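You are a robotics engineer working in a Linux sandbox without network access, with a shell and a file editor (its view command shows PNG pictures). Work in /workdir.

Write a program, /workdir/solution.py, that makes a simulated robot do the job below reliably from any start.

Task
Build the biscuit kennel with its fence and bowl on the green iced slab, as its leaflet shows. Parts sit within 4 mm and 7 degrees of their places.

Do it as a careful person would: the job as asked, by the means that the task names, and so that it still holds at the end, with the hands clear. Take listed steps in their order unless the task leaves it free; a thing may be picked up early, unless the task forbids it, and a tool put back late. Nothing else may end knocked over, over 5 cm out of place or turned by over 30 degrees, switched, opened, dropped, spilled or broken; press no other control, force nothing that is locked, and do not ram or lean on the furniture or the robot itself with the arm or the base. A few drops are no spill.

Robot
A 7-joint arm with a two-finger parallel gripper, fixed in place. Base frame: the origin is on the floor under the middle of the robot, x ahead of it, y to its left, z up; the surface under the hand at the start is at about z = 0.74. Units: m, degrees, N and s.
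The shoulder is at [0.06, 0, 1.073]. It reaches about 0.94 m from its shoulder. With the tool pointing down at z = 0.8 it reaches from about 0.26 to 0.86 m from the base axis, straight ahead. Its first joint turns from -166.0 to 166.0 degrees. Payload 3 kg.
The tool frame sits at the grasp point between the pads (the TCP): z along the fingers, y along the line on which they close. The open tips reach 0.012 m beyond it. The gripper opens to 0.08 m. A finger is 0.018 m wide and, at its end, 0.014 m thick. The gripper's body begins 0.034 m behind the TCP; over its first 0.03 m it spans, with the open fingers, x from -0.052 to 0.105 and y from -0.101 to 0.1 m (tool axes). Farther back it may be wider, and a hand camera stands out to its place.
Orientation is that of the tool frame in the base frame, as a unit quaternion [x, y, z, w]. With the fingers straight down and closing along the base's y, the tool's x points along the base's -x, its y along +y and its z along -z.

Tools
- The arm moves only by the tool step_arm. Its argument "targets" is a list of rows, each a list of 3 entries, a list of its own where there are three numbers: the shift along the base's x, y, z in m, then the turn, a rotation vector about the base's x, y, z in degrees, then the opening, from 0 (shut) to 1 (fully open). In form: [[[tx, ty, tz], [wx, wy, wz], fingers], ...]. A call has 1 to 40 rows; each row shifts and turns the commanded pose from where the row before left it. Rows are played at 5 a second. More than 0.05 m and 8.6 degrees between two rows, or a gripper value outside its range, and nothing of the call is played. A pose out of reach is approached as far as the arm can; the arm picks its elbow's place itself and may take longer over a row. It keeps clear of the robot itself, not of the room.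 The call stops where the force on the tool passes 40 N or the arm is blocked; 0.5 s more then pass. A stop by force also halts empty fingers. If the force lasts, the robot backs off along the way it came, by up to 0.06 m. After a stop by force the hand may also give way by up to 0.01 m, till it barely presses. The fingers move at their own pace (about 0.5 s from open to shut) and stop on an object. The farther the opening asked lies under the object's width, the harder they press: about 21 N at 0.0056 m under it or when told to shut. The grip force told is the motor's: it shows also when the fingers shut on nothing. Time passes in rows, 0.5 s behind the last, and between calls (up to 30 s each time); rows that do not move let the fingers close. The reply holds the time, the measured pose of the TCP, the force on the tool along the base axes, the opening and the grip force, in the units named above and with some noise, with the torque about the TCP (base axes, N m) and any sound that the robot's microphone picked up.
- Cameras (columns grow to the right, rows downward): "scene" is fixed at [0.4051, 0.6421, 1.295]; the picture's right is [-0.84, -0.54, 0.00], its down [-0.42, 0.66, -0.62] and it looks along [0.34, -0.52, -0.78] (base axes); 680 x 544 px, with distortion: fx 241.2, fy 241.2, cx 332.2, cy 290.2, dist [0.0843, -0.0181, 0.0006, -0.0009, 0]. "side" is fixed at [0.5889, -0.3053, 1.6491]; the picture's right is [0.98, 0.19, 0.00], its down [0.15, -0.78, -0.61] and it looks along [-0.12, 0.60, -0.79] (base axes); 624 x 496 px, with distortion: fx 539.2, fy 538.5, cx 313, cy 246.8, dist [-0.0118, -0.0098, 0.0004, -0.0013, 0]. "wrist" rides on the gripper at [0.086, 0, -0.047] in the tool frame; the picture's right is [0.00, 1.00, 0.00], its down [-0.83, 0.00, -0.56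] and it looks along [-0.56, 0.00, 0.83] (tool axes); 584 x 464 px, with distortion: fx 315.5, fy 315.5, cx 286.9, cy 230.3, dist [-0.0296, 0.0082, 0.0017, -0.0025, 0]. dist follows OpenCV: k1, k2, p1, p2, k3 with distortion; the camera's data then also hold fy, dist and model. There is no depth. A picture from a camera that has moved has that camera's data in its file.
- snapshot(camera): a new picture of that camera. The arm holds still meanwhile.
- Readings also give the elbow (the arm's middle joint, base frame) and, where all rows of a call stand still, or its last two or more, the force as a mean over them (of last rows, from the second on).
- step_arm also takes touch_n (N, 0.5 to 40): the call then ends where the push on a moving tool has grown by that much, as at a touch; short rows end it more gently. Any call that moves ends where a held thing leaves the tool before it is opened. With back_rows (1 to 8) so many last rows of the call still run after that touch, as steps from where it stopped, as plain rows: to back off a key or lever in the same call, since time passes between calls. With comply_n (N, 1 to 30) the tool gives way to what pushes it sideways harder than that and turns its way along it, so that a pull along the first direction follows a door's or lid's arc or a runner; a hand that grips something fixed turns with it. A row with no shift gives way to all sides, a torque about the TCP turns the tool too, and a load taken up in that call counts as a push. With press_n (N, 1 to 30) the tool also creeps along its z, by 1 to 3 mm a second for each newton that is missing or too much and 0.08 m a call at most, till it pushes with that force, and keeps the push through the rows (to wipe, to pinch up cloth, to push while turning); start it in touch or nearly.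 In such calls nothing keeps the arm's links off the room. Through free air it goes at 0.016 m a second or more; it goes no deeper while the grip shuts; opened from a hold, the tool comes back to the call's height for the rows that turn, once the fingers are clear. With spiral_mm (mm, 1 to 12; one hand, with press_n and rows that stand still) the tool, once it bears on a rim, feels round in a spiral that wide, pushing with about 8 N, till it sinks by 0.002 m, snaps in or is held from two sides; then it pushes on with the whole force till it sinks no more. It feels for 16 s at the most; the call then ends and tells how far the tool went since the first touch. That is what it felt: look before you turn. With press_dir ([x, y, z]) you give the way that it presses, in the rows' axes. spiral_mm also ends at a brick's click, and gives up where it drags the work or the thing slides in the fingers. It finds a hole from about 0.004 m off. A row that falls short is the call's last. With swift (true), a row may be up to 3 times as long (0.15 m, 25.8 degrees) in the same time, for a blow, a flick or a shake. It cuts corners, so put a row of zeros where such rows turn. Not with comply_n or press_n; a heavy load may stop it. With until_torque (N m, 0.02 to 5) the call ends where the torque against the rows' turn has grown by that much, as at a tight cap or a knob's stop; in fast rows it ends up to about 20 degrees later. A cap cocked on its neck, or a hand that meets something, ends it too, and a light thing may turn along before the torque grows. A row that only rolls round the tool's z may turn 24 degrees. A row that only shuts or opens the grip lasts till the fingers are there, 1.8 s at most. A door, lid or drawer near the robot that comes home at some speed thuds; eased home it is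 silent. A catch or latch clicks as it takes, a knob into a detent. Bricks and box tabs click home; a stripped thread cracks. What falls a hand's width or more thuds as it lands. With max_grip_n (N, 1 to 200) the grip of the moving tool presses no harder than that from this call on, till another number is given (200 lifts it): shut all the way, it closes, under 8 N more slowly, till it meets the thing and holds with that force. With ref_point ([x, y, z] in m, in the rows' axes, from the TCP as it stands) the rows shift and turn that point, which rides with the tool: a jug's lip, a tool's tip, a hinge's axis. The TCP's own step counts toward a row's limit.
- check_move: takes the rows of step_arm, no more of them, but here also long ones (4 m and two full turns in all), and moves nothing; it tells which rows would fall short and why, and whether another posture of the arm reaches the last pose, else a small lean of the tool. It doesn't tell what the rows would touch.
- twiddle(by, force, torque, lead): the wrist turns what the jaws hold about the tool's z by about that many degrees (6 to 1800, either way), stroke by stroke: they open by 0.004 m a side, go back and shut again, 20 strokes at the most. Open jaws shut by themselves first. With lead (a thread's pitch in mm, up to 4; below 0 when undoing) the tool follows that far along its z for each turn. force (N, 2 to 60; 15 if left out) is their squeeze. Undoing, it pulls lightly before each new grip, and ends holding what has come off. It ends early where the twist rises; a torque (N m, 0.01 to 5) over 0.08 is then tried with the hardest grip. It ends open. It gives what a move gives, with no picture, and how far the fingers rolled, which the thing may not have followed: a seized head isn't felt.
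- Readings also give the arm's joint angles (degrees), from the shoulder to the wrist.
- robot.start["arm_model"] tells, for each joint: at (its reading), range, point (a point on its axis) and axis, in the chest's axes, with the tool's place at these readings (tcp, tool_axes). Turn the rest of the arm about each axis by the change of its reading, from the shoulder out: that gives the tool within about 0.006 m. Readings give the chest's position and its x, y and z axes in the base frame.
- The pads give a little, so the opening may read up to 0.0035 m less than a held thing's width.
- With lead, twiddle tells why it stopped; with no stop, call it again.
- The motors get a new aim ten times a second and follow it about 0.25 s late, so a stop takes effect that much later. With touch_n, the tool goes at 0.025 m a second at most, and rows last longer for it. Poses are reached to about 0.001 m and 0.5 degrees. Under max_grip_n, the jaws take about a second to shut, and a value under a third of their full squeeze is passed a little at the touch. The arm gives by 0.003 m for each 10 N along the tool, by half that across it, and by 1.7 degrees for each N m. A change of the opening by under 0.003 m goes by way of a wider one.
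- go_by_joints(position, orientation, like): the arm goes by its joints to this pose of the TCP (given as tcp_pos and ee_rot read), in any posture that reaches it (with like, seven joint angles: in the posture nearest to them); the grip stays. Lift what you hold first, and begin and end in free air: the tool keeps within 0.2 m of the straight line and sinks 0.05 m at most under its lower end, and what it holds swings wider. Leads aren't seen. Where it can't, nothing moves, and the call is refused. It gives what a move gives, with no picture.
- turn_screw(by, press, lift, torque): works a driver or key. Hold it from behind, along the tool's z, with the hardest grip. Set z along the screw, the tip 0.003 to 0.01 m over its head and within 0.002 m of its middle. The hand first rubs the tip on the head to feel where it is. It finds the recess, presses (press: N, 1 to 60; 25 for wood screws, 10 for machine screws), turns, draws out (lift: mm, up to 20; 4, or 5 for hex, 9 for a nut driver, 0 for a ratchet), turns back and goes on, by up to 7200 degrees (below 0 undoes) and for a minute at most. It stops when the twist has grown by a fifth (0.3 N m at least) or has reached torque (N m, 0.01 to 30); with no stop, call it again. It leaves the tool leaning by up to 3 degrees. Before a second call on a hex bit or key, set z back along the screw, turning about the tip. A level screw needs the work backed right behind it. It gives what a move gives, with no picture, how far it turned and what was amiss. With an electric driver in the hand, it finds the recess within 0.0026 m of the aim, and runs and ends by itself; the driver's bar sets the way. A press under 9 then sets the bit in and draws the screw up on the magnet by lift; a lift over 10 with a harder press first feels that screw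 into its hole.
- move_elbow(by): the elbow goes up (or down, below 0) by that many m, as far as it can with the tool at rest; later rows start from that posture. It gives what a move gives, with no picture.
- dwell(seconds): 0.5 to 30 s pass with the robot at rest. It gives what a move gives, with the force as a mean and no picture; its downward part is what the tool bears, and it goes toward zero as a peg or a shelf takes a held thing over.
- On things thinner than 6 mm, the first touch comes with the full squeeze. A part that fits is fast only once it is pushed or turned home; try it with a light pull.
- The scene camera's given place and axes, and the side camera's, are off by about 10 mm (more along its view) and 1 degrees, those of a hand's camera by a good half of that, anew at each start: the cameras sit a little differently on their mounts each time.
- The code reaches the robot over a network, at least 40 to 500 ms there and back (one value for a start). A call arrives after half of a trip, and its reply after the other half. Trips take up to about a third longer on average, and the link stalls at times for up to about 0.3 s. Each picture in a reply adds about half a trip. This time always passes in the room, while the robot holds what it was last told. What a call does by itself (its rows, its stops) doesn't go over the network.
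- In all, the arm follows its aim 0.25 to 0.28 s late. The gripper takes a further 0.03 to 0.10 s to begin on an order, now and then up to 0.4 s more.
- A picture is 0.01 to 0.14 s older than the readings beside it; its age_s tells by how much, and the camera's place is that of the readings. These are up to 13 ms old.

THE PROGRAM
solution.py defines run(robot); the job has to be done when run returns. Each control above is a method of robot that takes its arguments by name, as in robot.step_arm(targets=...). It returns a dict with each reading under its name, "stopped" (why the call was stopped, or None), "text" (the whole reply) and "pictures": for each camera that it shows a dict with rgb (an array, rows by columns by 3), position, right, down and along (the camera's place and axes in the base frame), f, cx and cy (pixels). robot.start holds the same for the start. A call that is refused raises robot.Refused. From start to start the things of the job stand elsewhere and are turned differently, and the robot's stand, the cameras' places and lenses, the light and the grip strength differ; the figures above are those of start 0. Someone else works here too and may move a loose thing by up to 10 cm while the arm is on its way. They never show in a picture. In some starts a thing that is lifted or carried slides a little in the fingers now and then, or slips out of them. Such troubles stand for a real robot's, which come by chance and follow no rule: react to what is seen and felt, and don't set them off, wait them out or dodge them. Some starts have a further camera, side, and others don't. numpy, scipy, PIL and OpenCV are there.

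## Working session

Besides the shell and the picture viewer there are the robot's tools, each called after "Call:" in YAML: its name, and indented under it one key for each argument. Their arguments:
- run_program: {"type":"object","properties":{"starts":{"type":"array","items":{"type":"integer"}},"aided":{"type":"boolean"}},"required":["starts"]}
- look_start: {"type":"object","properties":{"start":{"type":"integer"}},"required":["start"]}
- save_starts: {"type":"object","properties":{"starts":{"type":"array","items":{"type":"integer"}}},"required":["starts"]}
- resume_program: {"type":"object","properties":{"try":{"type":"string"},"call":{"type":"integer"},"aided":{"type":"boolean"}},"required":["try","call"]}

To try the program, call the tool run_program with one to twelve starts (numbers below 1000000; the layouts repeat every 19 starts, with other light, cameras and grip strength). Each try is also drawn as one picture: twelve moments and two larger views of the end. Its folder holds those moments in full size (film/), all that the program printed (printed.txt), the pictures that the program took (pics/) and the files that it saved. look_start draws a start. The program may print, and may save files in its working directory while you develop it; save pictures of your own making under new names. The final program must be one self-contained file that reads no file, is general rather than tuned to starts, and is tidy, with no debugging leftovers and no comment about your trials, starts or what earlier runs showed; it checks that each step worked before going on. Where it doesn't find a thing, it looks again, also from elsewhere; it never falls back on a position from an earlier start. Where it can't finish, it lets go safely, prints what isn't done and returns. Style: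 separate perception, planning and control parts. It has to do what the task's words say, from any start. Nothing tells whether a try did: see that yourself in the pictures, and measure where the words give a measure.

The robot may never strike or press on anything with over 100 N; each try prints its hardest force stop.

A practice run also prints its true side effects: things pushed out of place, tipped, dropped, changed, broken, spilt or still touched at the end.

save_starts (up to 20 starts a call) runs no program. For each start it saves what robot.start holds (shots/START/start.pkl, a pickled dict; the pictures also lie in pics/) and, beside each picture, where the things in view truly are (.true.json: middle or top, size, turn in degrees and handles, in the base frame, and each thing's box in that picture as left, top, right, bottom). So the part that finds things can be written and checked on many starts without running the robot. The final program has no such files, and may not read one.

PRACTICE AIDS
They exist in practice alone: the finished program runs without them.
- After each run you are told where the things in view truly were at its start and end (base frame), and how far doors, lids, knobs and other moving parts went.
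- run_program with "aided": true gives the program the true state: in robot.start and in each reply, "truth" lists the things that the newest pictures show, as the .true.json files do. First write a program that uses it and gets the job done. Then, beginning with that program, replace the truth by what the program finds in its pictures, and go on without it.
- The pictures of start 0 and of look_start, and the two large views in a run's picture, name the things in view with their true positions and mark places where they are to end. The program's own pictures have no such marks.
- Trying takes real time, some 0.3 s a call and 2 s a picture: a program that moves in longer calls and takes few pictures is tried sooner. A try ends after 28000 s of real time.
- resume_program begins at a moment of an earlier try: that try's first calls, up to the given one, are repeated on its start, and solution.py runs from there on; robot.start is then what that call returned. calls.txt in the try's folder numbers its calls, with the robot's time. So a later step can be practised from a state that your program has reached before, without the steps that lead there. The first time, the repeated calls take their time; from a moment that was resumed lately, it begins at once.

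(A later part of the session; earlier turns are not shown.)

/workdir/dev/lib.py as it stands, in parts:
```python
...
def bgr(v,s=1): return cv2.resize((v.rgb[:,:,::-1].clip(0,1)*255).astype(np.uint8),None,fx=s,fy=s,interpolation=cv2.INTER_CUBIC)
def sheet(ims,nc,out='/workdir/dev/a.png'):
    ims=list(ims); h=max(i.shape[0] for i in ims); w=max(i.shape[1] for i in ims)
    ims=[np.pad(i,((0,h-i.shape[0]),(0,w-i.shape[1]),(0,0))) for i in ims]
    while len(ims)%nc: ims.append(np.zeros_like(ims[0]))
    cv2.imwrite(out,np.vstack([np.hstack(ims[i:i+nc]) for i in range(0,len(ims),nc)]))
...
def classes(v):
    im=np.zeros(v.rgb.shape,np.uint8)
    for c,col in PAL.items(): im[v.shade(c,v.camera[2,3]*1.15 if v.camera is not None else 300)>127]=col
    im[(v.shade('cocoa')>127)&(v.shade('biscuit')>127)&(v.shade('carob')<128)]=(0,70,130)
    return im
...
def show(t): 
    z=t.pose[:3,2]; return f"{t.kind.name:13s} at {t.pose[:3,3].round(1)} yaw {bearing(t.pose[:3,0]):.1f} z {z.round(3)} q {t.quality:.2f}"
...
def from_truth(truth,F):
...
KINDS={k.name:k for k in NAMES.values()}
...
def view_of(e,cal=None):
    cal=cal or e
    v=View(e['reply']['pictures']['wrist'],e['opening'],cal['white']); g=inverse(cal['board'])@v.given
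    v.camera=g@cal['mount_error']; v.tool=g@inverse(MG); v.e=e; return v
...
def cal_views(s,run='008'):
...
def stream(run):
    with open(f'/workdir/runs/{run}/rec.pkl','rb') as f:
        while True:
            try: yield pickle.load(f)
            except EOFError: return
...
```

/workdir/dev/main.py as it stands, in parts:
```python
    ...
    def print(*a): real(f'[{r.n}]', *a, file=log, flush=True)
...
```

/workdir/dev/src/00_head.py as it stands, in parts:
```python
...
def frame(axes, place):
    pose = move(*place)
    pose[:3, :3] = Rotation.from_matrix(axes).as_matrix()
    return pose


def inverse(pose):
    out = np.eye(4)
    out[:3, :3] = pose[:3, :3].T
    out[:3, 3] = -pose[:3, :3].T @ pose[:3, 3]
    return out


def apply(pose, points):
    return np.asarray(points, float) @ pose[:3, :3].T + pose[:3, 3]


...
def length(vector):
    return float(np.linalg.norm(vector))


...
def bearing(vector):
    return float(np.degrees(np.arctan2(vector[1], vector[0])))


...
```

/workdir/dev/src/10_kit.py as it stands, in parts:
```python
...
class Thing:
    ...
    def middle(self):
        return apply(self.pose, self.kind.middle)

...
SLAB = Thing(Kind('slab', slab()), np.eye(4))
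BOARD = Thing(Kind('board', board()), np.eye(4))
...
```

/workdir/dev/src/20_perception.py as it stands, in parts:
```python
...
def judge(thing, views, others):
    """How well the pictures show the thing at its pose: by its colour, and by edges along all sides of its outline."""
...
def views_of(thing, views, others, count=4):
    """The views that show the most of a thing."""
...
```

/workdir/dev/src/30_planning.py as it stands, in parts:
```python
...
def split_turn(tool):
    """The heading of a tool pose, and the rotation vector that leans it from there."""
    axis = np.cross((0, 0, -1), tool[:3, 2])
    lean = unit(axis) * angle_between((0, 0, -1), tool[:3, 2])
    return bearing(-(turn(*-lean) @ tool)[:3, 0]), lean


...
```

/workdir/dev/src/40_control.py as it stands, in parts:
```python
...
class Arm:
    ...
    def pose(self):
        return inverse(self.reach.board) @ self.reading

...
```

```bash
cd /workdir/dev; cat > t21.py <<'E'
from lib import *
run=sys.argv[1]; ns=[int(a) for a in sys.argv[2:]]
for e in stream(run):
    if e.get('n') in ns:
        print('---',e['n'],e['call'],e['tag'])
        for n,p,s in e['things']:
            t=Thing(KINDS[n],p); print('   ',show(t),'mid',t.middle.round(1),'SEATED' if s else '')
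        print('  held',e['held'])
        for t in from_truth(e['reply'].get('truth',[]),e['board']): print('   T',t.kind.name,t.middle.round(1),'yaw',round(bearing(t.pose[:3,0]),1),'tilt',t.tilt)
E
python t21.py 010_start42 90; python t21.py 010_start43 380;  python t21.py 010_start46 304; python t21.py 010_start49 235
```

```text
--- 90 snapshot ['build', 'fill', 'choose', 'search', 'look_around', 'look_at', 'look']
    rail          at [270.  -79.9  10.7] yaw -0.1 z [-0.  0.  1.] q 1.00 mid [270.  -79.9  10.7] 
    rail          at [ 270.1 -134.9   10.7] yaw -0.0 z [0. 0. 1.] q 1.00 mid [ 270.1 -134.9   10.7] 
    doorway gable at [-269.9   40.1   -0.6] yaw 179.9 z [-0.  0.  1.] q 1.00 mid [-269.9   40.1   49.4] 
    post          at [  74.6 -150.2   -0.3] yaw -0.2 z [-0.  0.  1.] q 1.00 mid [  74.6 -150.2   24.8] 
    side wall     at [-269.9 -109.9   -0.4] yaw 179.9 z [ 0. -0.  1.] q 1.00 mid [-269.9 -109.9   30.6] 
    bowl          at [ 166.1 -124.     0.3] yaw -0.1 z [ 0. -0.  1.] q 1.00 mid [ 166.1 -124.     9.4] 
    post          at [ 80.  -82.3   0.2] yaw -0.5 z [-0.  0.  1.] q 1.00 mid [ 80.  -82.3  25.3] 
    ridge stick   at [270.5 -25.6  13.7] yaw 180.0 z [ 1. -0. -0.] q 1.00 mid [270.5 -25.6  13.7] 
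    side wall     at [-270.   -34.9   -0.2] yaw 179.9 z [-0.  0.  1.] q 1.00 mid [-270.   -34.9   30.8] 
    post          at [157.1  62.8   0.4] yaw 0.2 z [-0. -0.  1.] q 1.00 mid [157.1  62.8  25.4] 
    roof          at [320.3  85.1   0.2] yaw 180.0 z [0. 0. 1.] q 1.00 mid [320.3  85.1  12.2] 
    roof          at [215.1  85.1   0.1] yaw -179.9 z [ 0. -0.  1.] q 1.00 mid [215.1  85.1  12.1] 
  held None
   T closed gable [-269.9  114.8   49.4] yaw 0.0 tilt 0
   T doorway gable [-269.9   39.9   49.4] yaw 0.0 tilt 0
   T side wall [-269.9  -35.1   30.4] yaw 0.0 tilt 0
   T side wall [-269.9 -110.1   30.4] yaw 0.0 tilt 0
   T roof [215.2  85.1  11.4] yaw 0.0 tilt 0
   T roof [319.8  85.1  11.4] yaw 0.0 tilt 0
   T ridge stick [270.3 -25.2  13.4] yaw 0.0 tilt 90
   T post [  75.2 -149.7   24.4] yaw -150.0 tilt 0
   T post [ 80.8 -81.8  24.4] yaw -89.0 tilt 0
   T post [-274.9   88.6   24.4] yaw -58.0 tilt 0
   T post [157.9  63.2  24.4] yaw -111.0 tilt 0
   T rail [270.3 -80.4  10.4] yaw 0.0 tilt 0
   T rail [ 269.6 -134.8   10.4] yaw 0.0 tilt 0
   T bowl [ 166.4 -123.5    8.4] yaw 129.0 tilt 0
--- 380 snapshot ['build', 'recover', 'search', 'look_around', 'look_at', 'look']
    closed gable  at [-50.2 100.2  18.1] yaw -179.9 z [0. 0. 1.] q 1.00 mid [-50.2 100.2  68.1] SEATED
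    doorway gable at [-49.8  20.1  18.2] yaw -179.8 z [0. 0. 1.] q 1.00 mid [-49.8  20.1  68.2] SEATED
    side wall     at [-10.6  59.7  17.9] yaw 89.8 z [-0.  0.  1.] q 1.00 mid [-10.6  59.7  48.9] SEATED
    side wall     at [-89.6  61.2  17.3] yaw 90.1 z [-0. -0.  1.] q 1.00 mid [-89.6  61.2  48.3] SEATED
    roof          at [-78.8  59.7  98.2] yaw -179.9 z [-0.57  0.    0.82] q 1.00 mid [-85.6  59.8 108.1] SEATED
    roof          at [-20.8  60.4  98.1] yaw 180.0 z [ 0.58 -0.    0.82] q 1.00 mid [-13.8  60.4 107.9] SEATED
    ridge stick   at [-50.   60.9 124.6] yaw -90.1 z [ 0.  1. -0.] q 1.00 mid [-50.   60.9 124.6] SEATED
    bowl          at [63.4 73.7 19.2] yaw -180.0 z [0. 0. 1.] q 1.00 mid [63.4 73.7 28.3] SEATED
    post          at [ 32.5 -13.5  18.4] yaw 120.0 z [-0.  0.  1.] q 1.00 mid [ 32.5 -13.5  43.5] SEATED
    post          at [111.3 -12.7  18.2] yaw 120.0 z [ 0. -0.  1.] q 1.00 mid [111.3 -12.7  43.3] SEATED
    post          at [111.3  35.5  18.1] yaw 135.0 z [-0.  0.  1.] q 1.00 mid [111.3  35.5  43.1] SEATED
    post          at [111.6 115.3  18.1] yaw 60.0 z [0. 0. 1.] q 1.00 mid [111.6 115.3  43.2] SEATED
    rail          at [111.9  75.1  56. ] yaw 90.1 z [0. 0. 1.] q 1.00 mid [111.9  75.1  56. ] SEATED
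  held None
   T closed gable [-49.8  99.6  68. ] yaw 0.0 tilt 0
   T doorway gable [-49.1  19.7  68. ] yaw 0.0 tilt 0
   T side wall [-9.5 59.2 49. ] yaw -90.0 tilt 0
   T side wall [-90.1  60.7  49. ] yaw -90.0 tilt 0
   T roof [-85.1  60.  108. ] yaw 180.0 tilt 35
   T roof [-13.7  60.7 108. ] yaw 0.0 tilt 35
   T ridge stick [-49.1  60.7 124. ] yaw 90.0 tilt 90
   T post [112.2 115.8  43. ] yaw 80.0 tilt 0
   T post [112.1 -12.9  43. ] yaw -89.0 tilt 0
   T post [ 32.9 -12.9  43. ] yaw -67.0 tilt 0
   T post [112.2  35.2  43. ] yaw 141.0 tilt 0
   T rail [112.2  74.8  56. ] yaw 90.0 tilt 0
   T rail [ 221.7 -104.2    9. ] yaw 47.0 tilt 6
   T bowl [64.1 73.4 27. ] yaw -102.0 tilt 0
--- 304 snapshot ['build', 'fill', 'examine', 'look']
    closed gable  at [-50.1  99.3  17.1] yaw -180.0 z [0. 0. 1.] q 1.00 mid [-50.1  99.3  67.1] SEATED
    doorway gable at [-50.4  19.5  18. ] yaw -179.9 z [ 0. -0.  1.] q 1.00 mid [-50.4  19.5  68. ] SEATED
    side wall     at [-10.1  59.5  17.6] yaw 90.1 z [-0. -0.  1.] q 1.00 mid [-10.1  59.5  48.6] SEATED
    side wall     at [-90.   59.7  17.7] yaw 90.2 z [-0. -0.  1.] q 1.00 mid [-90.   59.7  48.7] SEATED
    roof          at [-79.5  59.7  97.8] yaw 0.2 z [-0.57 -0.01  0.82] q 1.00 mid [-86.3  59.6 107.7] SEATED
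    roof          at [-21.2  59.4  97.8] yaw 0.3 z [ 0.57 -0.    0.82] q 1.00 mid [-14.3  59.4 107.7] SEATED
    ridge stick   at [-50.4  60.4 124.5] yaw -89.8 z [-0.  1. -0.] q 1.00 mid [-50.4  60.4 124.5] SEATED
    bowl          at [63.2 73.  19.4] yaw -180.0 z [0. 0. 1.] q 1.00 mid [63.2 73.  28.5] SEATED
    post          at [ 32.  -13.   18.5] yaw 165.0 z [-0.  0.  1.] q 1.00 mid [ 32.  -13.   43.5] SEATED
    post          at [111.7 -13.1  18.3] yaw 119.9 z [-0.  0.  1.] q 1.00 mid [111.7 -13.1  43.4] SEATED
    rail          at [270.1 -80.   10.6] yaw -0.2 z [-0. -0.  1.] q 1.00 mid [270.1 -80.   10.6] 
    rail          at [ 269.8 -135.    10.9] yaw -0.1 z [ 0. -0.  1.] q 1.00 mid [ 269.8 -135.    10.9] 
    post          at [-178.2  -60.7    7.4] yaw -54.3 z [ 0.58 -0.81  0.  ] q 1.00 mid [-163.6  -81.     7.4] 
    post          at [112.  35.  18.] yaw 135.0 z [0. 0. 1.] q 1.00 mid [112.  35.  43.] 
  held None
   T closed gable [-49.  100.2  67.8] yaw 0.0 tilt 0
   T doorway gable [-49.7  20.3  67.8] yaw 0.0 tilt 0
   T side wall [-10.1  59.9  48.8] yaw -90.0 tilt 0
   T side wall [-90.7  59.9  48.8] yaw -90.0 tilt 0
   T roof [-85.8  67.7 107.8] yaw 0.0 tilt 35
   T roof [-13.6  67.7 107.8] yaw 0.0 tilt 35
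   T ridge stick [-49.   69.1 123.8] yaw 90.0 tilt 90
   T post [-162.3  -80.7    6.8] yaw -144.0 tilt 90
   T post [112.9  35.7  42.8] yaw -57.0 tilt 0
   T post [ 32.3 -12.3  42.8] yaw 24.0 tilt 0
   T post [111.5 -12.4  42.8] yaw 2.0 tilt 0
   T rail [270.5 -79.7  10.8] yaw 0.0 tilt 0
   T rail [ 270.4 -133.4   10.8] yaw 0.0 tilt 0
   T bowl [64.2 73.2 26.8] yaw -36.0 tilt 0
--- 235 snapshot ['build', 'fill', 'examine', 'look']
    closed gable  at [-49.7  99.6  18.1] yaw 179.9 z [-0. -0.  1.] q 1.00 mid [-49.7  99.6  68.1] SEATED
    doorway gable at [-49.6  19.7  18.1] yaw 179.9 z [-0. -0.  1.] q 1.00 mid [-49.6  19.7  68.1] SEATED
    side wall     at [-9.2 60.  18.1] yaw 90.2 z [0. 0. 1.] q 1.00 mid [-9.2 60.  49.1] SEATED
    side wall     at [-90.   61.2  18. ] yaw 90.0 z [ 0. -0.  1.] q 1.00 mid [-90.   61.2  49. ] SEATED
    roof          at [-78.7  60.8  97.9] yaw 0.0 z [-0.57  0.    0.82] q 1.00 mid [-85.5  60.8 107.8] SEATED
    roof          at [-20.4  60.5  98.2] yaw 0.1 z [ 0.57 -0.    0.82] q 1.00 mid [-13.6  60.4 108. ] SEATED
    rail          at [270.  -80.1  11.4] yaw 0.0 z [ 0. -0.  1.] q 1.00 mid [270.  -80.1  11.4] 
    rail          at [ 269.9 -135.    11.3] yaw -0.0 z [-0.  0.  1.] q 1.00 mid [ 269.9 -135.    11.3] 
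    post          at [ -80.9 -155.    -0. ] yaw 0.1 z [ 0. -0.  1.] q 1.00 mid [ -80.9 -155.    25. ] 
    post          at [-218.6   67.2    0.1] yaw -0.4 z [-0.  0.  1.] q 1.00 mid [-218.6   67.2   25.2] 
    post          at [156.2  75.2   0.2] yaw -0.4 z [-0. -0.  1.] q 1.00 mid [156.2  75.2  25.3] 
    post          at [-283.8 -141.8    0.5] yaw 0.3 z [-0. -0.  1.] q 1.00 mid [-283.8 -141.8   25.5] 
    bowl          at [-183.3 -170.4    4.6] yaw -138.4 z [-0.75 -0.67  0.  ] q 1.00 mid [-190.1 -176.4    4.6] 
    ridge stick   at [-50.   60.  124.3] yaw 90.0 z [0. 1. 0.] q 1.00 mid [-50.   60.  124.3] 
  held None
   T closed gable [-49.9 100.4  68. ] yaw 0.0 tilt 0
   T doorway gable [-49.2  20.5  68. ] yaw 0.0 tilt 0
   T side wall [-8.9 60.8 49. ] yaw -90.0 tilt 0
   T side wall [-89.5  60.8  49. ] yaw -90.0 tilt 0
   T roof [-85.2  60.8 108. ] yaw 0.0 tilt 35
   T roof [-13.8  60.1 108. ] yaw 0.0 tilt 35
   T ridge stick [-49.2  58.6 124. ] yaw 90.0 tilt 90
   T post [ -80.3 -154.9   25. ] yaw -177.0 tilt 0
   T post [-283.9 -142.2   25. ] yaw 75.0 tilt 0
   T post [-218.9   67.1   25. ] yaw -81.0 tilt 0
   T post [156.6  74.9  25. ] yaw -86.0 tilt 0
   T rail [270.4 -80.   11. ] yaw 0.0 tilt 0
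   T rail [ 270.4 -135.1   11. ] yaw 0.0 tilt 0
   T bowl [-189.2 -176.1    6. ] yaw 32.0 tilt 23
```

```bash
cd /workdir/dev; cat > t22.py <<'E'
from lib import *
# truth changes over time
run=sys.argv[1]; last={}; prevn={}
F=None
for e in stream(run):
    if 'board' in e and e.get('n',0)>60 and F is None: F=e['board']
for e in stream(run):
    r=e['reply']
    if 'truth' not in r or not r.get('pictures'): continue
    for t in r['truth']:
        p=apply(inverse(F),np.array(t['centre'])*1000); k=t['name']
        old=last.setdefault(k,[])
        near=[o for o in old if length(o[0]-p)<2.5 and abs(o[1]-t['tilt'])<3]
        if near: near[0][2]=e.get('n',0)
        else:
            if e.get('n',0)>48: print(e.get('n'),'t=%.0f'%r.get('clock',0),'/'.join(e['tag'][1:]),k,p.round(1),'yaw',t['yaw']+45,'tilt',t['tilt'])
            old.append([p,t['tilt'],e.get('n',0)])
for k,o in last.items():
    if len(sys.argv)>2 and sys.argv[2] in k: print(k,[(a.round(),b,c) for a,b,c in o])
E
python t22.py 010_start46 post | cut -c1-600
```

```text
59 t=0 fill/regard_held/look closed biscuit gable [-48.2  99.5  86.8] yaw 0.0 tilt 0
67 t=0 fill/examine/look closed biscuit gable [-49.7  99.5  67.8] yaw 0.0 tilt 0
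83 t=0 fill/regard_held/look biscuit doorway gable [-49.7  18.9  84.8] yaw 0.0 tilt 0
90 t=0 fill/examine/look biscuit doorway gable [-50.4  19.6  67.8] yaw 0.0 tilt 0
103 t=0 fill/regard_held/look biscuit side wall [-11.5  59.9 134.8] yaw -90.0 tilt 0
111 t=0 fill/examine/look biscuit side wall [-10.1  59.9  48.8] yaw -90.0 tilt 0
111 t=0 fill/examine/look little carob bowl [  13.1 -110.6    9.8] yaw 39.0 tilt 3
127 t=0 fill/regard_held/look biscuit side wall [-90.7  60.  134.8] yaw -90.0 tilt 0
134 t=0 fill/examine/look biscuit side wall [-90.7  59.9  48.8] yaw -90.0 tilt 0
148 t=0 fill/regard_held/look dark biscuit roof [-85.1  59.9 128.8] yaw 0.0 tilt 35
157 t=0 fill/examine/look dark biscuit roof [-85.8  60.7 107.8] yaw 0.0 tilt 35
171 t=0 fill/regard_held/look dark biscuit roof [-15.   60.6 129.8] yaw 0.0 tilt 35
177 t=0 fill/examine/look dark biscuit roof [-14.3  59.9 107.8] yaw 0.0 tilt 35
193 t=0 fill/regard_held/look red striped ridge stick [-50.4  57.8 146.8] yaw 181.0 tilt 90
201 t=0 fill/examine/look red striped ridge stick [-49.7  61.3 123.8] yaw 180.0 tilt 90
215 t=0 fill/regard_held/look closed biscuit gable [-49.7  98.1  67.8] yaw 0.0 tilt 3
215 t=0 fill/regard_held/look biscuit doorway gable [-50.4  18.2  67.8] yaw 0.0 tilt 3
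215 t=0 fill/regard_held/look dark biscuit roof [-85.8  64.9 107.8] yaw 0.0 tilt 35
215 t=0 fill/regard_held/look dark biscuit roof [-14.3  64.1 107.8] yaw 0.0 tilt 35
215 t=0 fill/regard_held/look red striped ridge stick [-49.7  65.6 123.8] yaw 180.0 tilt 90
215 t=0 fill/regard_held/look green striped fence post [-162.3  -80.7    6.8] yaw 216.0 tilt 90
215 t=0 fill/regard_held/look green striped fence post [-276.9 -148.5   24.8] yaw -57.0 tilt 0
215 t=0 fill/regard_held/look green striped fence post [ -81.7 -157.1   24.8] yaw 69.0 tilt 0
215 t=0 fill/regard_held/look green striped fence post [-180.  -108.3   24.8] yaw 2.0 tilt 0
215 t=0 fill/regard_held/look little carob bowl [64.2 73.2 41.8] yaw -36.0 tilt 4
215 t=0 fill/regard_held/look white baking board [ 0.4 -3.1  1.8] yaw 0.0 tilt 0
222 t=0 fill/examine/look dark biscuit roof [-85.8  67.7 107.8] yaw 0.0 tilt 35
222 t=0 fill/examine/look dark biscuit roof [-14.3  66.9 107.8] yaw 0.0 tilt 35
222 t=0 fill/examine/look red striped ridge stick [-49.7  68.4 123.8] yaw 180.0 tilt 90
222 t=0 fill/examine/look little carob bowl [64.2 73.2 26.8] yaw -36.0 tilt 0
237 t=0 fill/regard_held/look green striped fence post [ 32.3 -12.3  69.8] yaw 24.0 tilt 0
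243 t=0 fill/examine/look green striped fence post [ 32.3 -12.3  42.8] yaw 24.0 tilt 0
268 t=0 fill/regard_held/look green striped fence post [111.5 -13.8  67.8] yaw 2.0 tilt 0
277 t=0 fill/examine/look green striped fence post [111.5 -12.4  42.8] yaw 2.0 tilt 0
294 t=0 fill/regard_held/look green striped fence post [113.6  35.   69.8] yaw -57.0 tilt 0
302 t=0 fill/examine/look green striped fence post [112.9  35.7  42.8] yaw -57.0 tilt 0
green striped fence post [(array([-181.,  -59.,   25.]), 0, 208), (array([-277., -153.,   25.]), 0, 208), (array([ -81., -161.,   25.]), 0, 208), (array([-179., -112.,   25.]), 0, 208), (array([-162.,  -81.,    7.]), 90, 304), (array([-277., -148.,   25.]), 0, 284), (array([ -82., -157.,   25.]), 0, 229), (array([-180., -108.,   25.]), 0, 262), (array([ 32., -12.,  70.]), 0, 237), (array([ 32., -12.,  43.]), 0, 304), (array([111., -14.,  68.]), 0, 268), (array([111., -12.,  43.]), 0, 304), (array([114.,  35.,  70.]), 0, 294), (array([113.,  36.,  43.]), 0, 304)]
```

View /workdir/runs/010_start46/film.png

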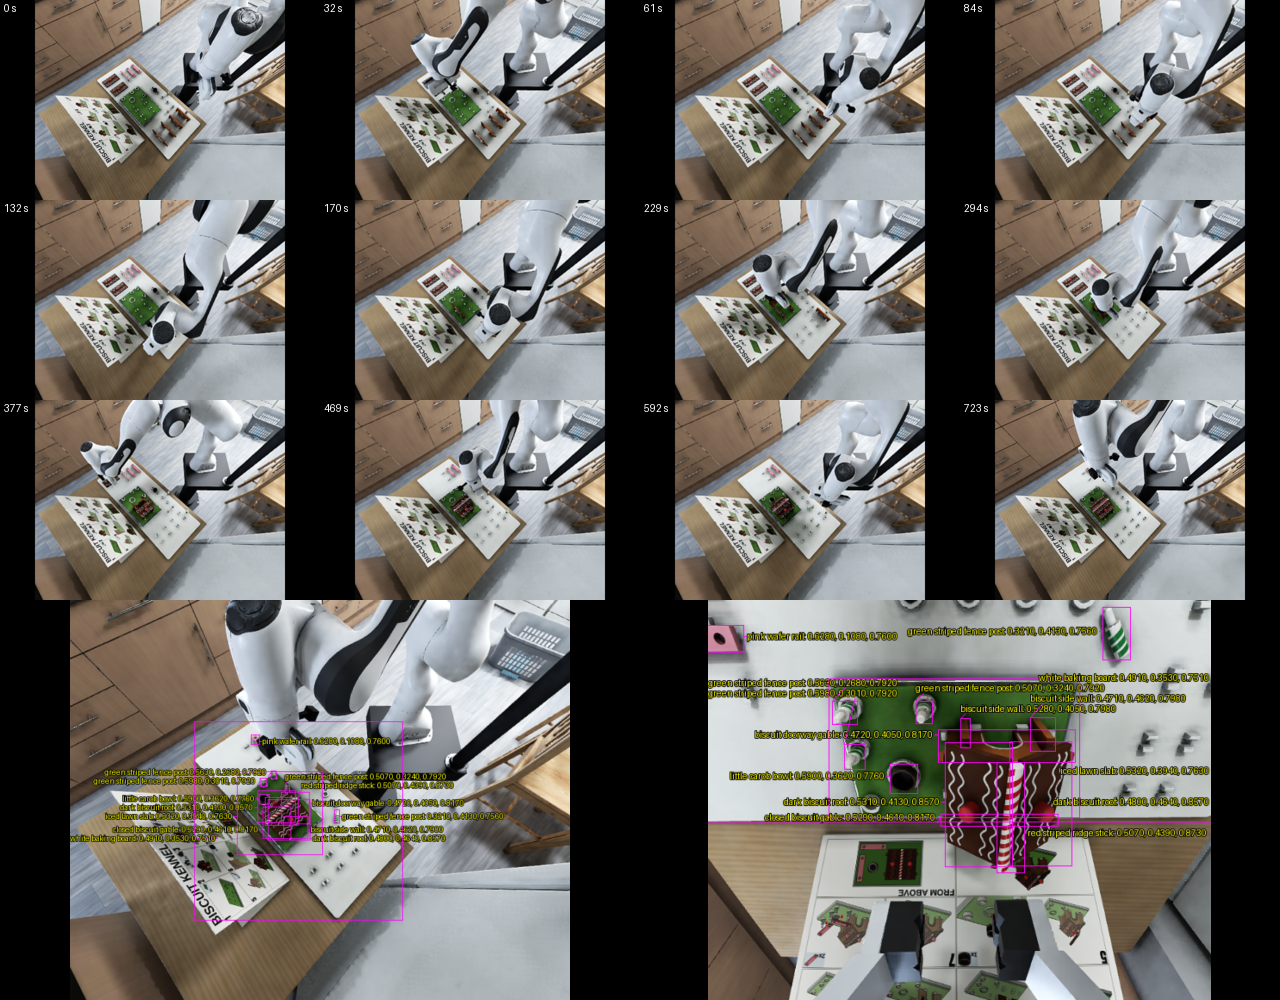

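```bash
cd /workdir/dev; cat > t23.py <<'E'
from lib import *
run=sys.argv[1]; a,b=int(sys.argv[2]),int(sys.argv[3]); ims=[]
for e in stream(run):
    if a<=e.get('n',-1)<=b:
        r=e['reply']
        if 'tcp_pos' in r:
            T=inverse(e['board'])@frame(Rotation.from_quat(r['ee_rot']).as_matrix(),np.array(r['tcp_pos'])*1000)
            print(e['n'],'/'.join(e['tag'][2:]),'t',r['clock'],T[:3,3].round(1),'h %.0f lean %.0f'%(split_turn(T)[0],length(split_turn(T)[1])),'F',(np.array(r['wrist_force'])@e['board'][:3,:3]).round(1),'op',round(r['opening']*1000,1),r['grip_force'],len(e['args'].get('targets',[])),r['stopped'])
            if len(sys.argv)>4: print(r['text'])
        elif e['call']=='snapshot':
            print(e['n'],'snapshot',[(t['name'],apply(inverse(e['board']),np.array(t['centre'])*1000).round(1),t['yaw'],t['tilt']) for t in r.get('truth',[]) if 'board' in t['name'] or 'bowl' in t['name'] or 'slab' in t['name']])
            ims.append(bgr(view_of(e))[::-1,::-1])
if ims: sheet(ims,min(3,len(ims)))
E
python t23.py 010_start46 204 216
```

```text
204 pick/travel/play t 464.2 [  64.5 -111.8  125.1] h -106 lean 8 F [-0.6 -0.3 -0.2] op 45.8 0.0 35 None
205 pick/examine/play t 465.3 [  64.5 -111.8  125.1] h -106 lean 8 F [ 0.4 -0.8 -0.7] op 45.8 0.0 1 None
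206 snapshot [('little carob bowl', array([  12.4, -111.3,    9.8]), -6.0, 3), ('white baking board', array([ 0.4, -0.2,  1.8]), -45.0, 0), ('iced lawn slab', array([ 0.5, 54.9, 13.8]), -45.0, 0)]
207 pick/examine/play t 468.2 [  13.9 -104.4   72.3] h -106 lean 8 F [-0.4 -0.3 -0.4] op 45.8 0.0 7 None
208 snapshot [('little carob bowl', array([  12.4, -111.3,    9.8]), -6.0, 3), ('white baking board', array([ 0.4, -0.2,  1.8]), -45.0, 0), ('iced lawn slab', array([ 0.5, 54.9, 13.8]), -45.0, 0)]
209 pick/settle/creep/play t 470.8 [  13.3 -105.5   56.9] h -106 lean 8 F [ 0.3 -0.1 -0.3] op 45.8 0.0 5 None
210 pick/settle/creep/play t 471.8 [  14.  -106.4   57. ] h -106 lean 8 F [ 0.6 -0.4  0.8] op 45.8 0.1 1 None
211 pick/creep/play t 475.0 [  13.  -110.8   26.8] h -106 lean 8 F [-0.4  0.4 -0.5] op 45.8 0.1 11 None
212 pick/set_fingers/play t 476.4 [  12.7 -110.6   27. ] h -106 lean 8 F [-1.1  0.9  0.2] op 29.9 27.9 2 None
213 pick/creep/play t 478.3 [  12.  -111.2   45.4] h -106 lean 8 F [ -1.    2.1 -17.8] op 29.9 27.6 5 None
214 travel/play t 485.7 [64.4 72.9 59.9] h 180 lean 8 F [ 0.2  0.4 -0.3] op 29.8 28.1 31 None
215 snapshot [('little carob bowl', array([64.2, 73.2, 41.8]), -81.0, 4), ('iced lawn slab', array([ 0.5, 54.9, 13.8]), -45.0, 0), ('white baking board', array([ 0.4, -3.1,  1.8]), -45.0, 0)]
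216 lower/settle/creep/play t 487.4 [64.7 73.1 58.4] h 180 lean 8 F [ 1.   0.3 -0.5] op 29.8 27.7 1 None
```

View /workdir/dev/a.png

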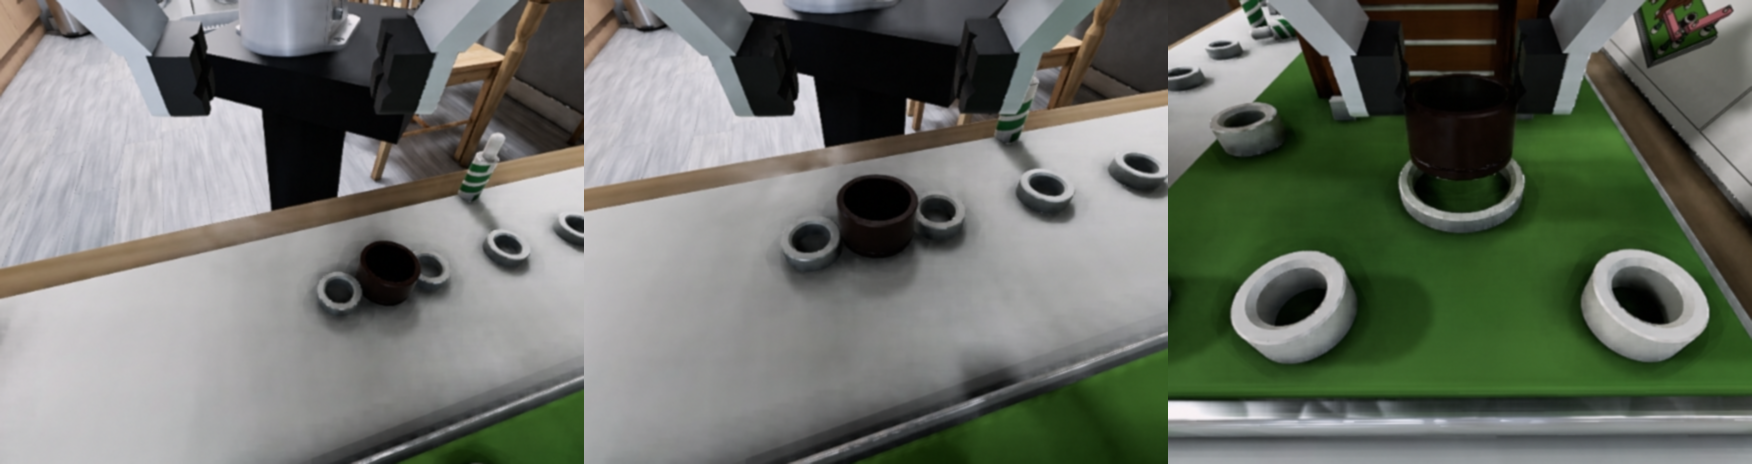

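```bash
cd /workdir/dev; python t23.py 010_start43 280 283 v | cut -c1-260 | head -70; python t23.py 010_start43 368 380 | cut -c1-200; cat t12.py
```

```text
280 pick/set_fingers/play t 562.1 [ 190.3 -151.5   34.8] h 75 lean 0 F [-0.6 -0.1 -0.5] op 13.0 40.1 2 None
clock: 562.1
tcp_pos: [0.6623, 0.1137, 0.7838]
ee_rot: [-0.26, 0.966, -0.002, 0.0]
wrist_force: [-0.5, 0.4, -0.5]
mean force: [-0.03, 0.11, -0.17]
wrist_torque: [0.01, 0.01, 0.01]
opening: 0.013
grip_force: 40.1
joint angles: [6.8, 36.9, 3.9, 111.9, -4.8, 31.4, -16.1]
elbow: [0.3134, 0.0367, 1.2744]
joints allow a turn about the tool's z of: [170.0, -220.0]
chest position: [0.0, -0.0, 1.0728]
chest axes: [[1.0, 0.0, 0.0], [0.0, 1.0, 0.0], [0.0, 0.0, 1.0]]
281 pick/creep/play t 563.8 [ 190.  -152.1   54.8] h 75 lean 0 F [-0.6  0.2  0.1] op 13.0 39.7 5 None
clock: 563.8
tcp_pos: [0.6617, 0.1135, 0.8038]
ee_rot: [-0.26, 0.966, -0.001, -0.001]
wrist_force: [-0.3, 0.6, 0.1]
wrist_torque: [0.04, 0.02, -0.02]
opening: 0.013
grip_force: 39.7
joint angles: [6.5, 34.3, 4.1, 112.7, -4.6, 33.2, -16.3]
elbow: [0.3003, 0.0337, 1.2886]
joints allow a turn about the tool's z of: [170.0, -220.0]
chest position: [0.0, -0.0, 1.0728]
chest axes: [[1.0, 0.0, 0.0], [0.0, 1.0, 0.0], [0.0, 0.0, 1.0]]
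282 travel/play t 568.6 [120.4  13.3 114.9] h 129 lean 1 F [-0.8  0.3  0.3] op 0.0 30.9 26 stopped in row 20: the held thing left the tool; the commanded pose is now the measured one
clock: 568.6
tcp_pos: [0.7294, 0.2797, 0.8639]
ee_rot: [-0.667, 0.745, -0.004, -0.003]
wrist_force: [-0.4, 0.8, 0.3]
wrist_torque: [-0.02, -0.03, -0.01]
opening: 0.0
grip_force: 30.9
joint angles: [11.2, 46.3, 15.2, 81.7, -14.2, 54.0, -53.4]
elbow: [0.3306, 0.077, 1.2339]
joints allow a turn about the tool's z of: [200.0, -170.0]
chest position: [-0.0001, -0.0, 1.0728]
chest axes: [[1.0, 0.0001, 0.0001], [-0.0001, 1.0, 0.0], [-0.0001, 0.0, 1.0]]
heard: thud
stopped in row 20: the held thing left the tool; the commanded pose is now the measured one
283 set_fingers/play t 569.9 [120.6  12.7 115.2] h 129 lean 1 F [0.2 1.2 1. ] op 29.9 0.0 2 None
clock: 569.9
tcp_pos: [0.7291, 0.2792, 0.8642]
ee_rot: [-0.667, 0.745, -0.005, -0.003]
wrist_force: [1.0, 0.7, 1.0]
mean force: [0.25, 0.06, -0.03]
wrist_torque: [0.01, -0.02, 0.03]
opening: 0.0299
grip_force: 0.0
joint angles: [11.1, 46.2, 15.1, 82.0, -14.2, 53.8, -53.3]
elbow: [0.3306, 0.077, 1.2339]
joints allow a turn about the tool's z of: [200.0, -170.0]
chest position: [0.0, -0.0, 1.0728]
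chest axes: [[1.0, 0.0, 0.0], [0.0, 1.0, 0.0], [0.0, 0.0, 1.0]]
368 pick/set_fingers/play t 738.5 [ 269.6 -136.1   17.6] h 0 lean 0 F [0.6 0.3 0.7] op 20.2 39.8 2 None
369 pick/creep/play t 740.2 [ 268.9 -135.4   38.4] h 0 lean 0 F [-0.4  0.9 -0.8] op 20.2 39.5 5 None
370 travel/play t 746.5 [184.7 -83.4 109.2] h 77 lean 0 F [-0.8  0.4 -0. ] op 0.0 31.1 40 stopped in row 25: the held thing left the tool; the commanded pose is now the measured one
371 set_fingers/play t 747.8 [185.7 -83.9 109.4] h 77 lean 0 F [1.2 0.4 0.1] op 29.9 0.1 2 None
372 creep/play t 749.7 [185.5 -84.1 139.2] h 77 lean 0 F [-0.1 -0.6  0. ] op 29.9 0.0 6 None
373 search/look_around/look_at/travel/play t 754.1 [156.7 -83.7 169.2] h -0 lean 5 F [ 0.1 -0.8 -0.4] op 29.9 0.1 18 None
374 snapshot [('little carob bowl', array([64.1, 73.4, 27. ]), -147.0, 0), ('white baking board', array([ 0.4, -0.2,  2. ]), -45.0, 0), ('iced lawn slab', array([ 0.4, 55. , 14. ]), -45.0, 0)]
375 search/look_around/look_at/travel/play t 758.1 [ 170.9 -107.   169.6] h 60 lean 5 F [ 1.3 -0.2 -0.4] op 29.9 0.0 15 None
376 snapshot [('little carob bowl', array([64.1, 73.4, 27. ]), -147.0, 0), ('white baking board', array([ 0.4, -0.2,  2. ]), -45.0, 0), ('iced lawn slab', array([ 0.4, 55. , 14. ]), -45.0, 0)]
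377 search/look_around/look_at/travel/play t 762.1 [ 197.6 -107.2  170.1] h 120 lean 5 F [-0.3 -0.3  0.1] op 29.9 0.1 15 None
378 snapshot [('little carob bowl', array([64.1, 73.4, 27. ]), -147.0, 0), ('white baking board', array([ 0.4, -0.2,  2. ]), -45.0, 0), ('iced lawn slab', array([ 0.4, 55. , 14. ]), -45.0, 0)]
379 search/look_around/look_at/travel/play t 766.2 [211.  -83.2 169.7] h 180 lean 5 F [-0.4  0.1  0.5] op 29.9 0.0 15 None
380 snapshot [('little carob bowl', array([64.1, 73.4, 27. ]), -147.0, 0), ('white baking board', array([ 0.4, -0.2,  2. ]), -45.0, 0), ('iced lawn slab', array([ 0.4, 55. , 14. ]), -45.0, 0)]
from lib import *
import lib
lib.DEBUG=2*(len(sys.argv)==3)
for s in map(int,sys.argv[2:]):
    vs,tr=cal_views(s,sys.argv[1]); t0=time.time()
    f=recognise(vs,[q.kind for q in leaflet()],[])
    print(s,len(tr),round(time.time()-t0),compare(f,tr),flush=True)
```

View /workdir/dev/a.png

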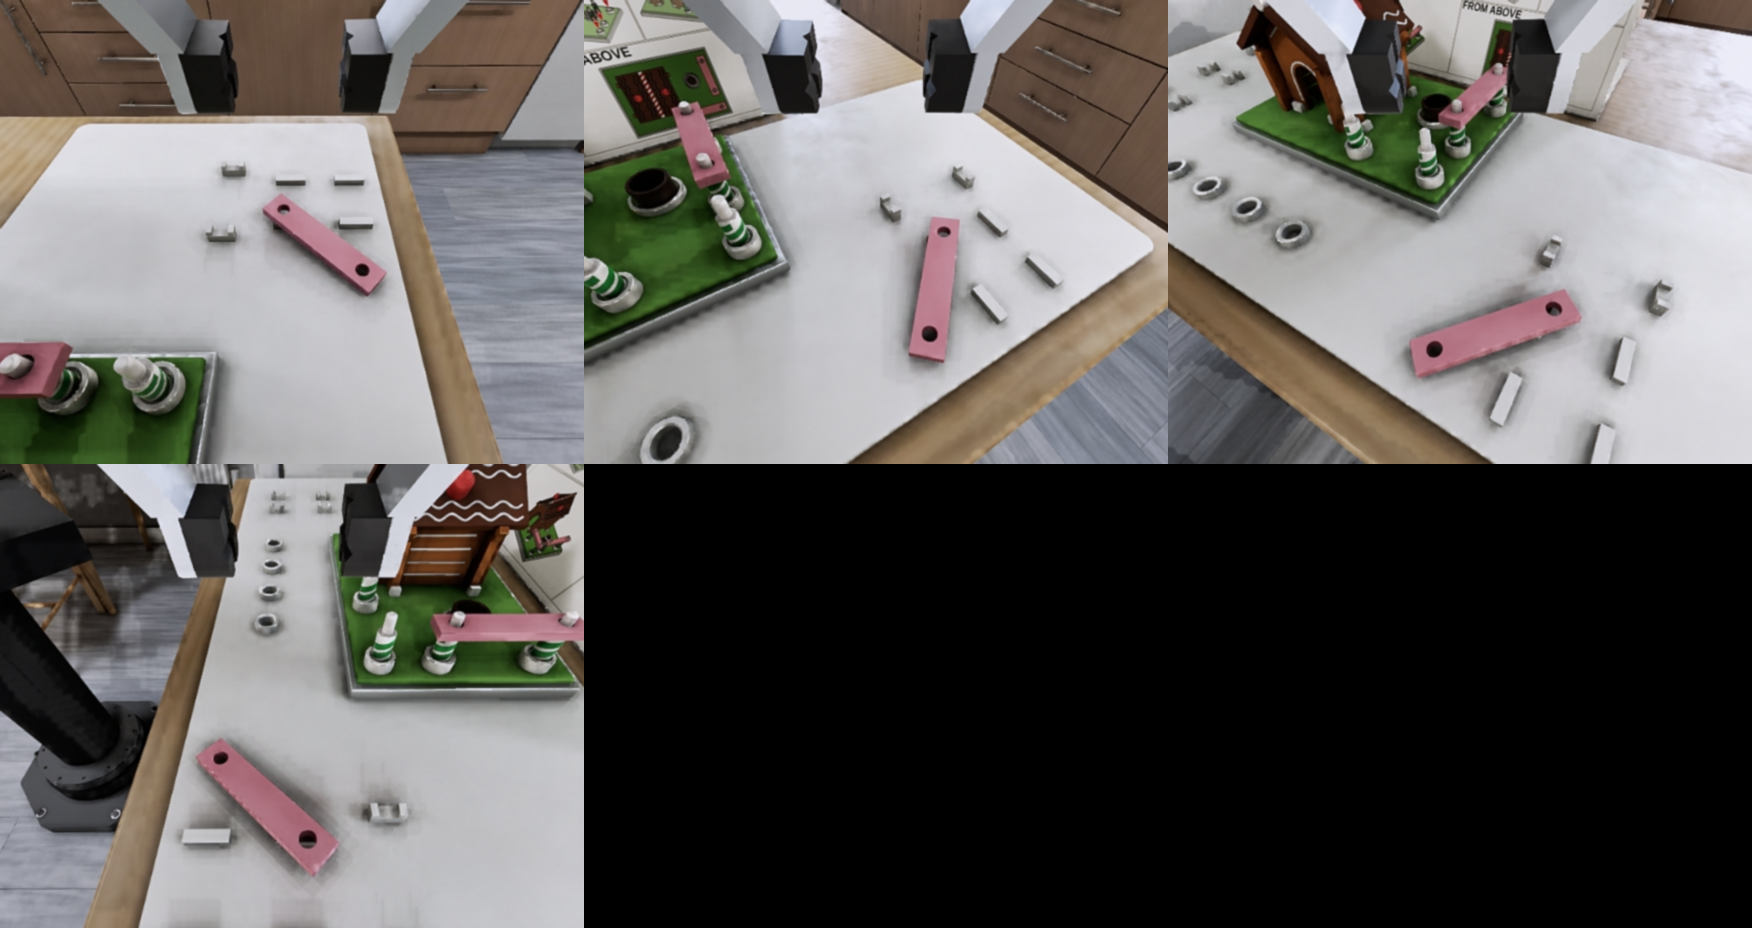

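```bash
cd /workdir/dev; python t12.py 010 42 | grep -i "gable\|^42" | cut -c1-160; cat > t24.py <<'E'
from lib import *
vs,tr=cal_views(int(sys.argv[1]),'010')
t=[t for t in tr if t.kind.name.startswith(sys.argv[2])][0]
oth=[BOARD,SLAB]+[x for x in tr if x is not t]
best=views_of(t,vs,oth,6)
print([round(judge(t,[v],oth),2) for v in best])
sheet([bgr(v)[::-1,::-1] for v in best]+[classes(v)[::-1,::-1] for v in best[:3]],3)
E
python t24.py 42 closed
```

```text
    0.68 doorway gable at [-269.9   40.1   -0.6] yaw 179.9 z [ 0. -0.  1.] q 1.00 True
    0.57 doorway gable at [-270.   115.2   -0.4] yaw 179.9 z [-0.  0.  1.] q 0.93 False
    0.5 doorway gable at [-270.   -34.9    0.4] yaw -180.0 z [0. 0. 1.] q 0.21 False
    0.36 doorway gable at [-225.9  118.2    9.1] yaw -178.9 z [ 0.03 -0.04  1.  ] q 0.10 False
42 14 20  MISS closed gable[-270.  115.   49.] MISS post[-275.   89.   24.]
[0.99, 0.9, 0.92, 0.7, 0.38, 0.57]
```

View /workdir/dev/a.png

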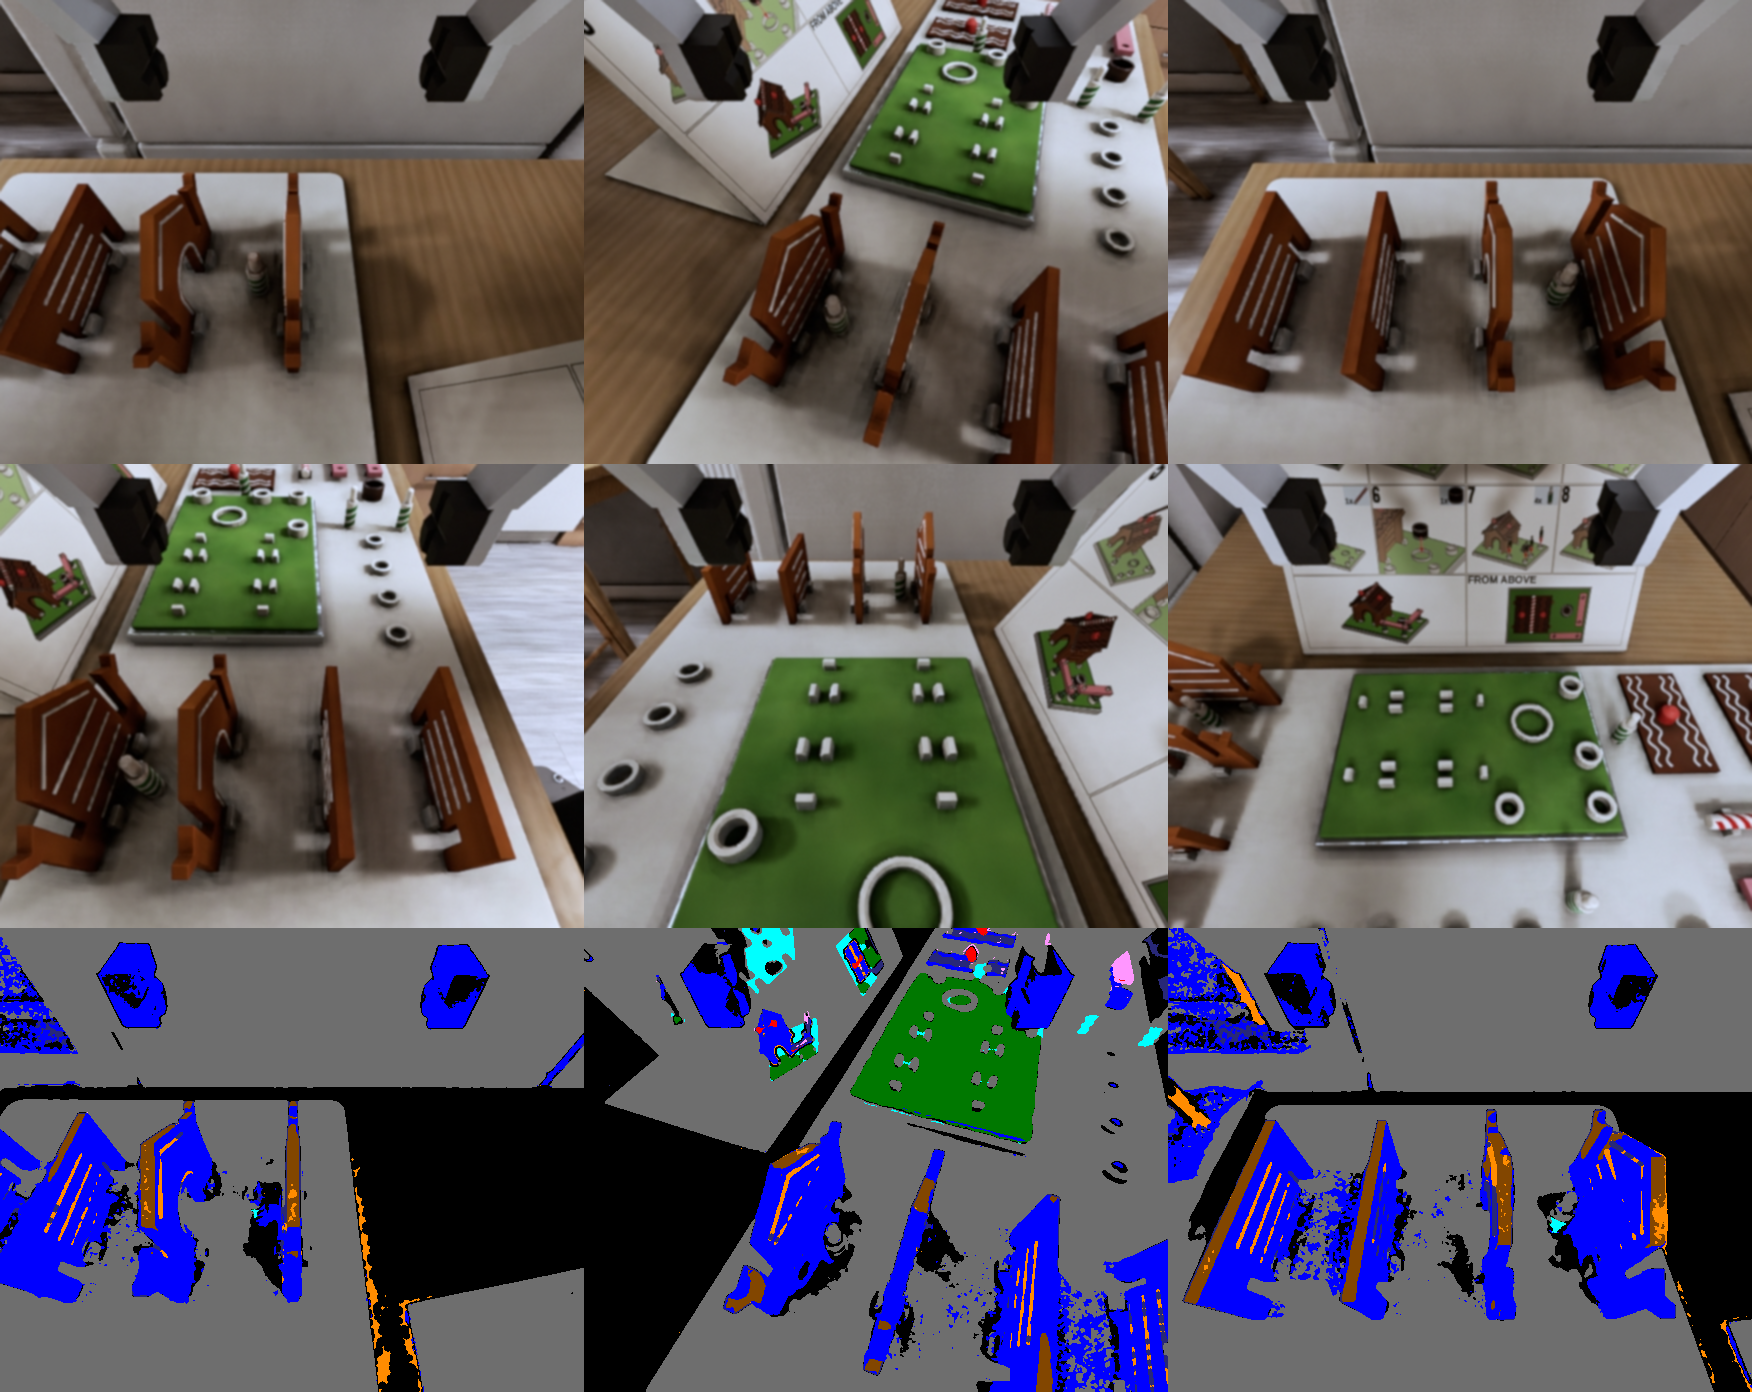

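```bash
cd /workdir; cp -r dev/src dev/src_v1; cat > /tmp/exp.py <<'E'
import numpy as np
def run(robot):
    def rep(tag,r): print(tag,r['clock'],np.round(np.array(r['tcp_pos'])*1000,1),r['wrist_force'],r['wrist_torque'],r['opening'],r['stopped'])
    def pic(tag):
        r=robot.snapshot(camera='wrist'); print(tag,[(t['name'][-10:],t['centre'],t['yaw'],t['tilt']) for t in r.get('truth',[]) if 'board' in t['name'] or 'bowl' in t['name'] or 'post' in t['name']])
    rep('start',robot.start); pic('before')
    r=robot.step_arm(targets=[[[0,0,.002],[0,0,0],0]]*6,touch_n=5); rep('lift',r); pic('touch')
    for k in range(10):
        s=(1,-1,-1,1)[k%4]
        r=robot.step_arm(targets=[[[0,0,.0002],[0,0,4*s],0]]*5); rep('twist',r)
        if k%2: pic('tw')
    r=robot.step_arm(targets=[[[0,0,.002],[0,0,0],0]]*8,touch_n=5); rep('lift',r); pic('end')
E
cp solution.py /tmp/solution_v1.py; cp /tmp/exp.py solution.py; sed -n 205,216p runs/010_start46/calls.txt | cut -c1-120
```

```text
205 465.3 s step_arm
206 465.6 s snapshot
207 468.2 s step_arm
208 468.6 s snapshot
209 470.8 s step_arm
210 471.8 s step_arm
211 475.0 s step_arm
212 476.4 s step_arm
213 478.3 s step_arm
214 485.7 s step_arm
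215 486.0 s snapshot
216 487.4 s step_arm
```

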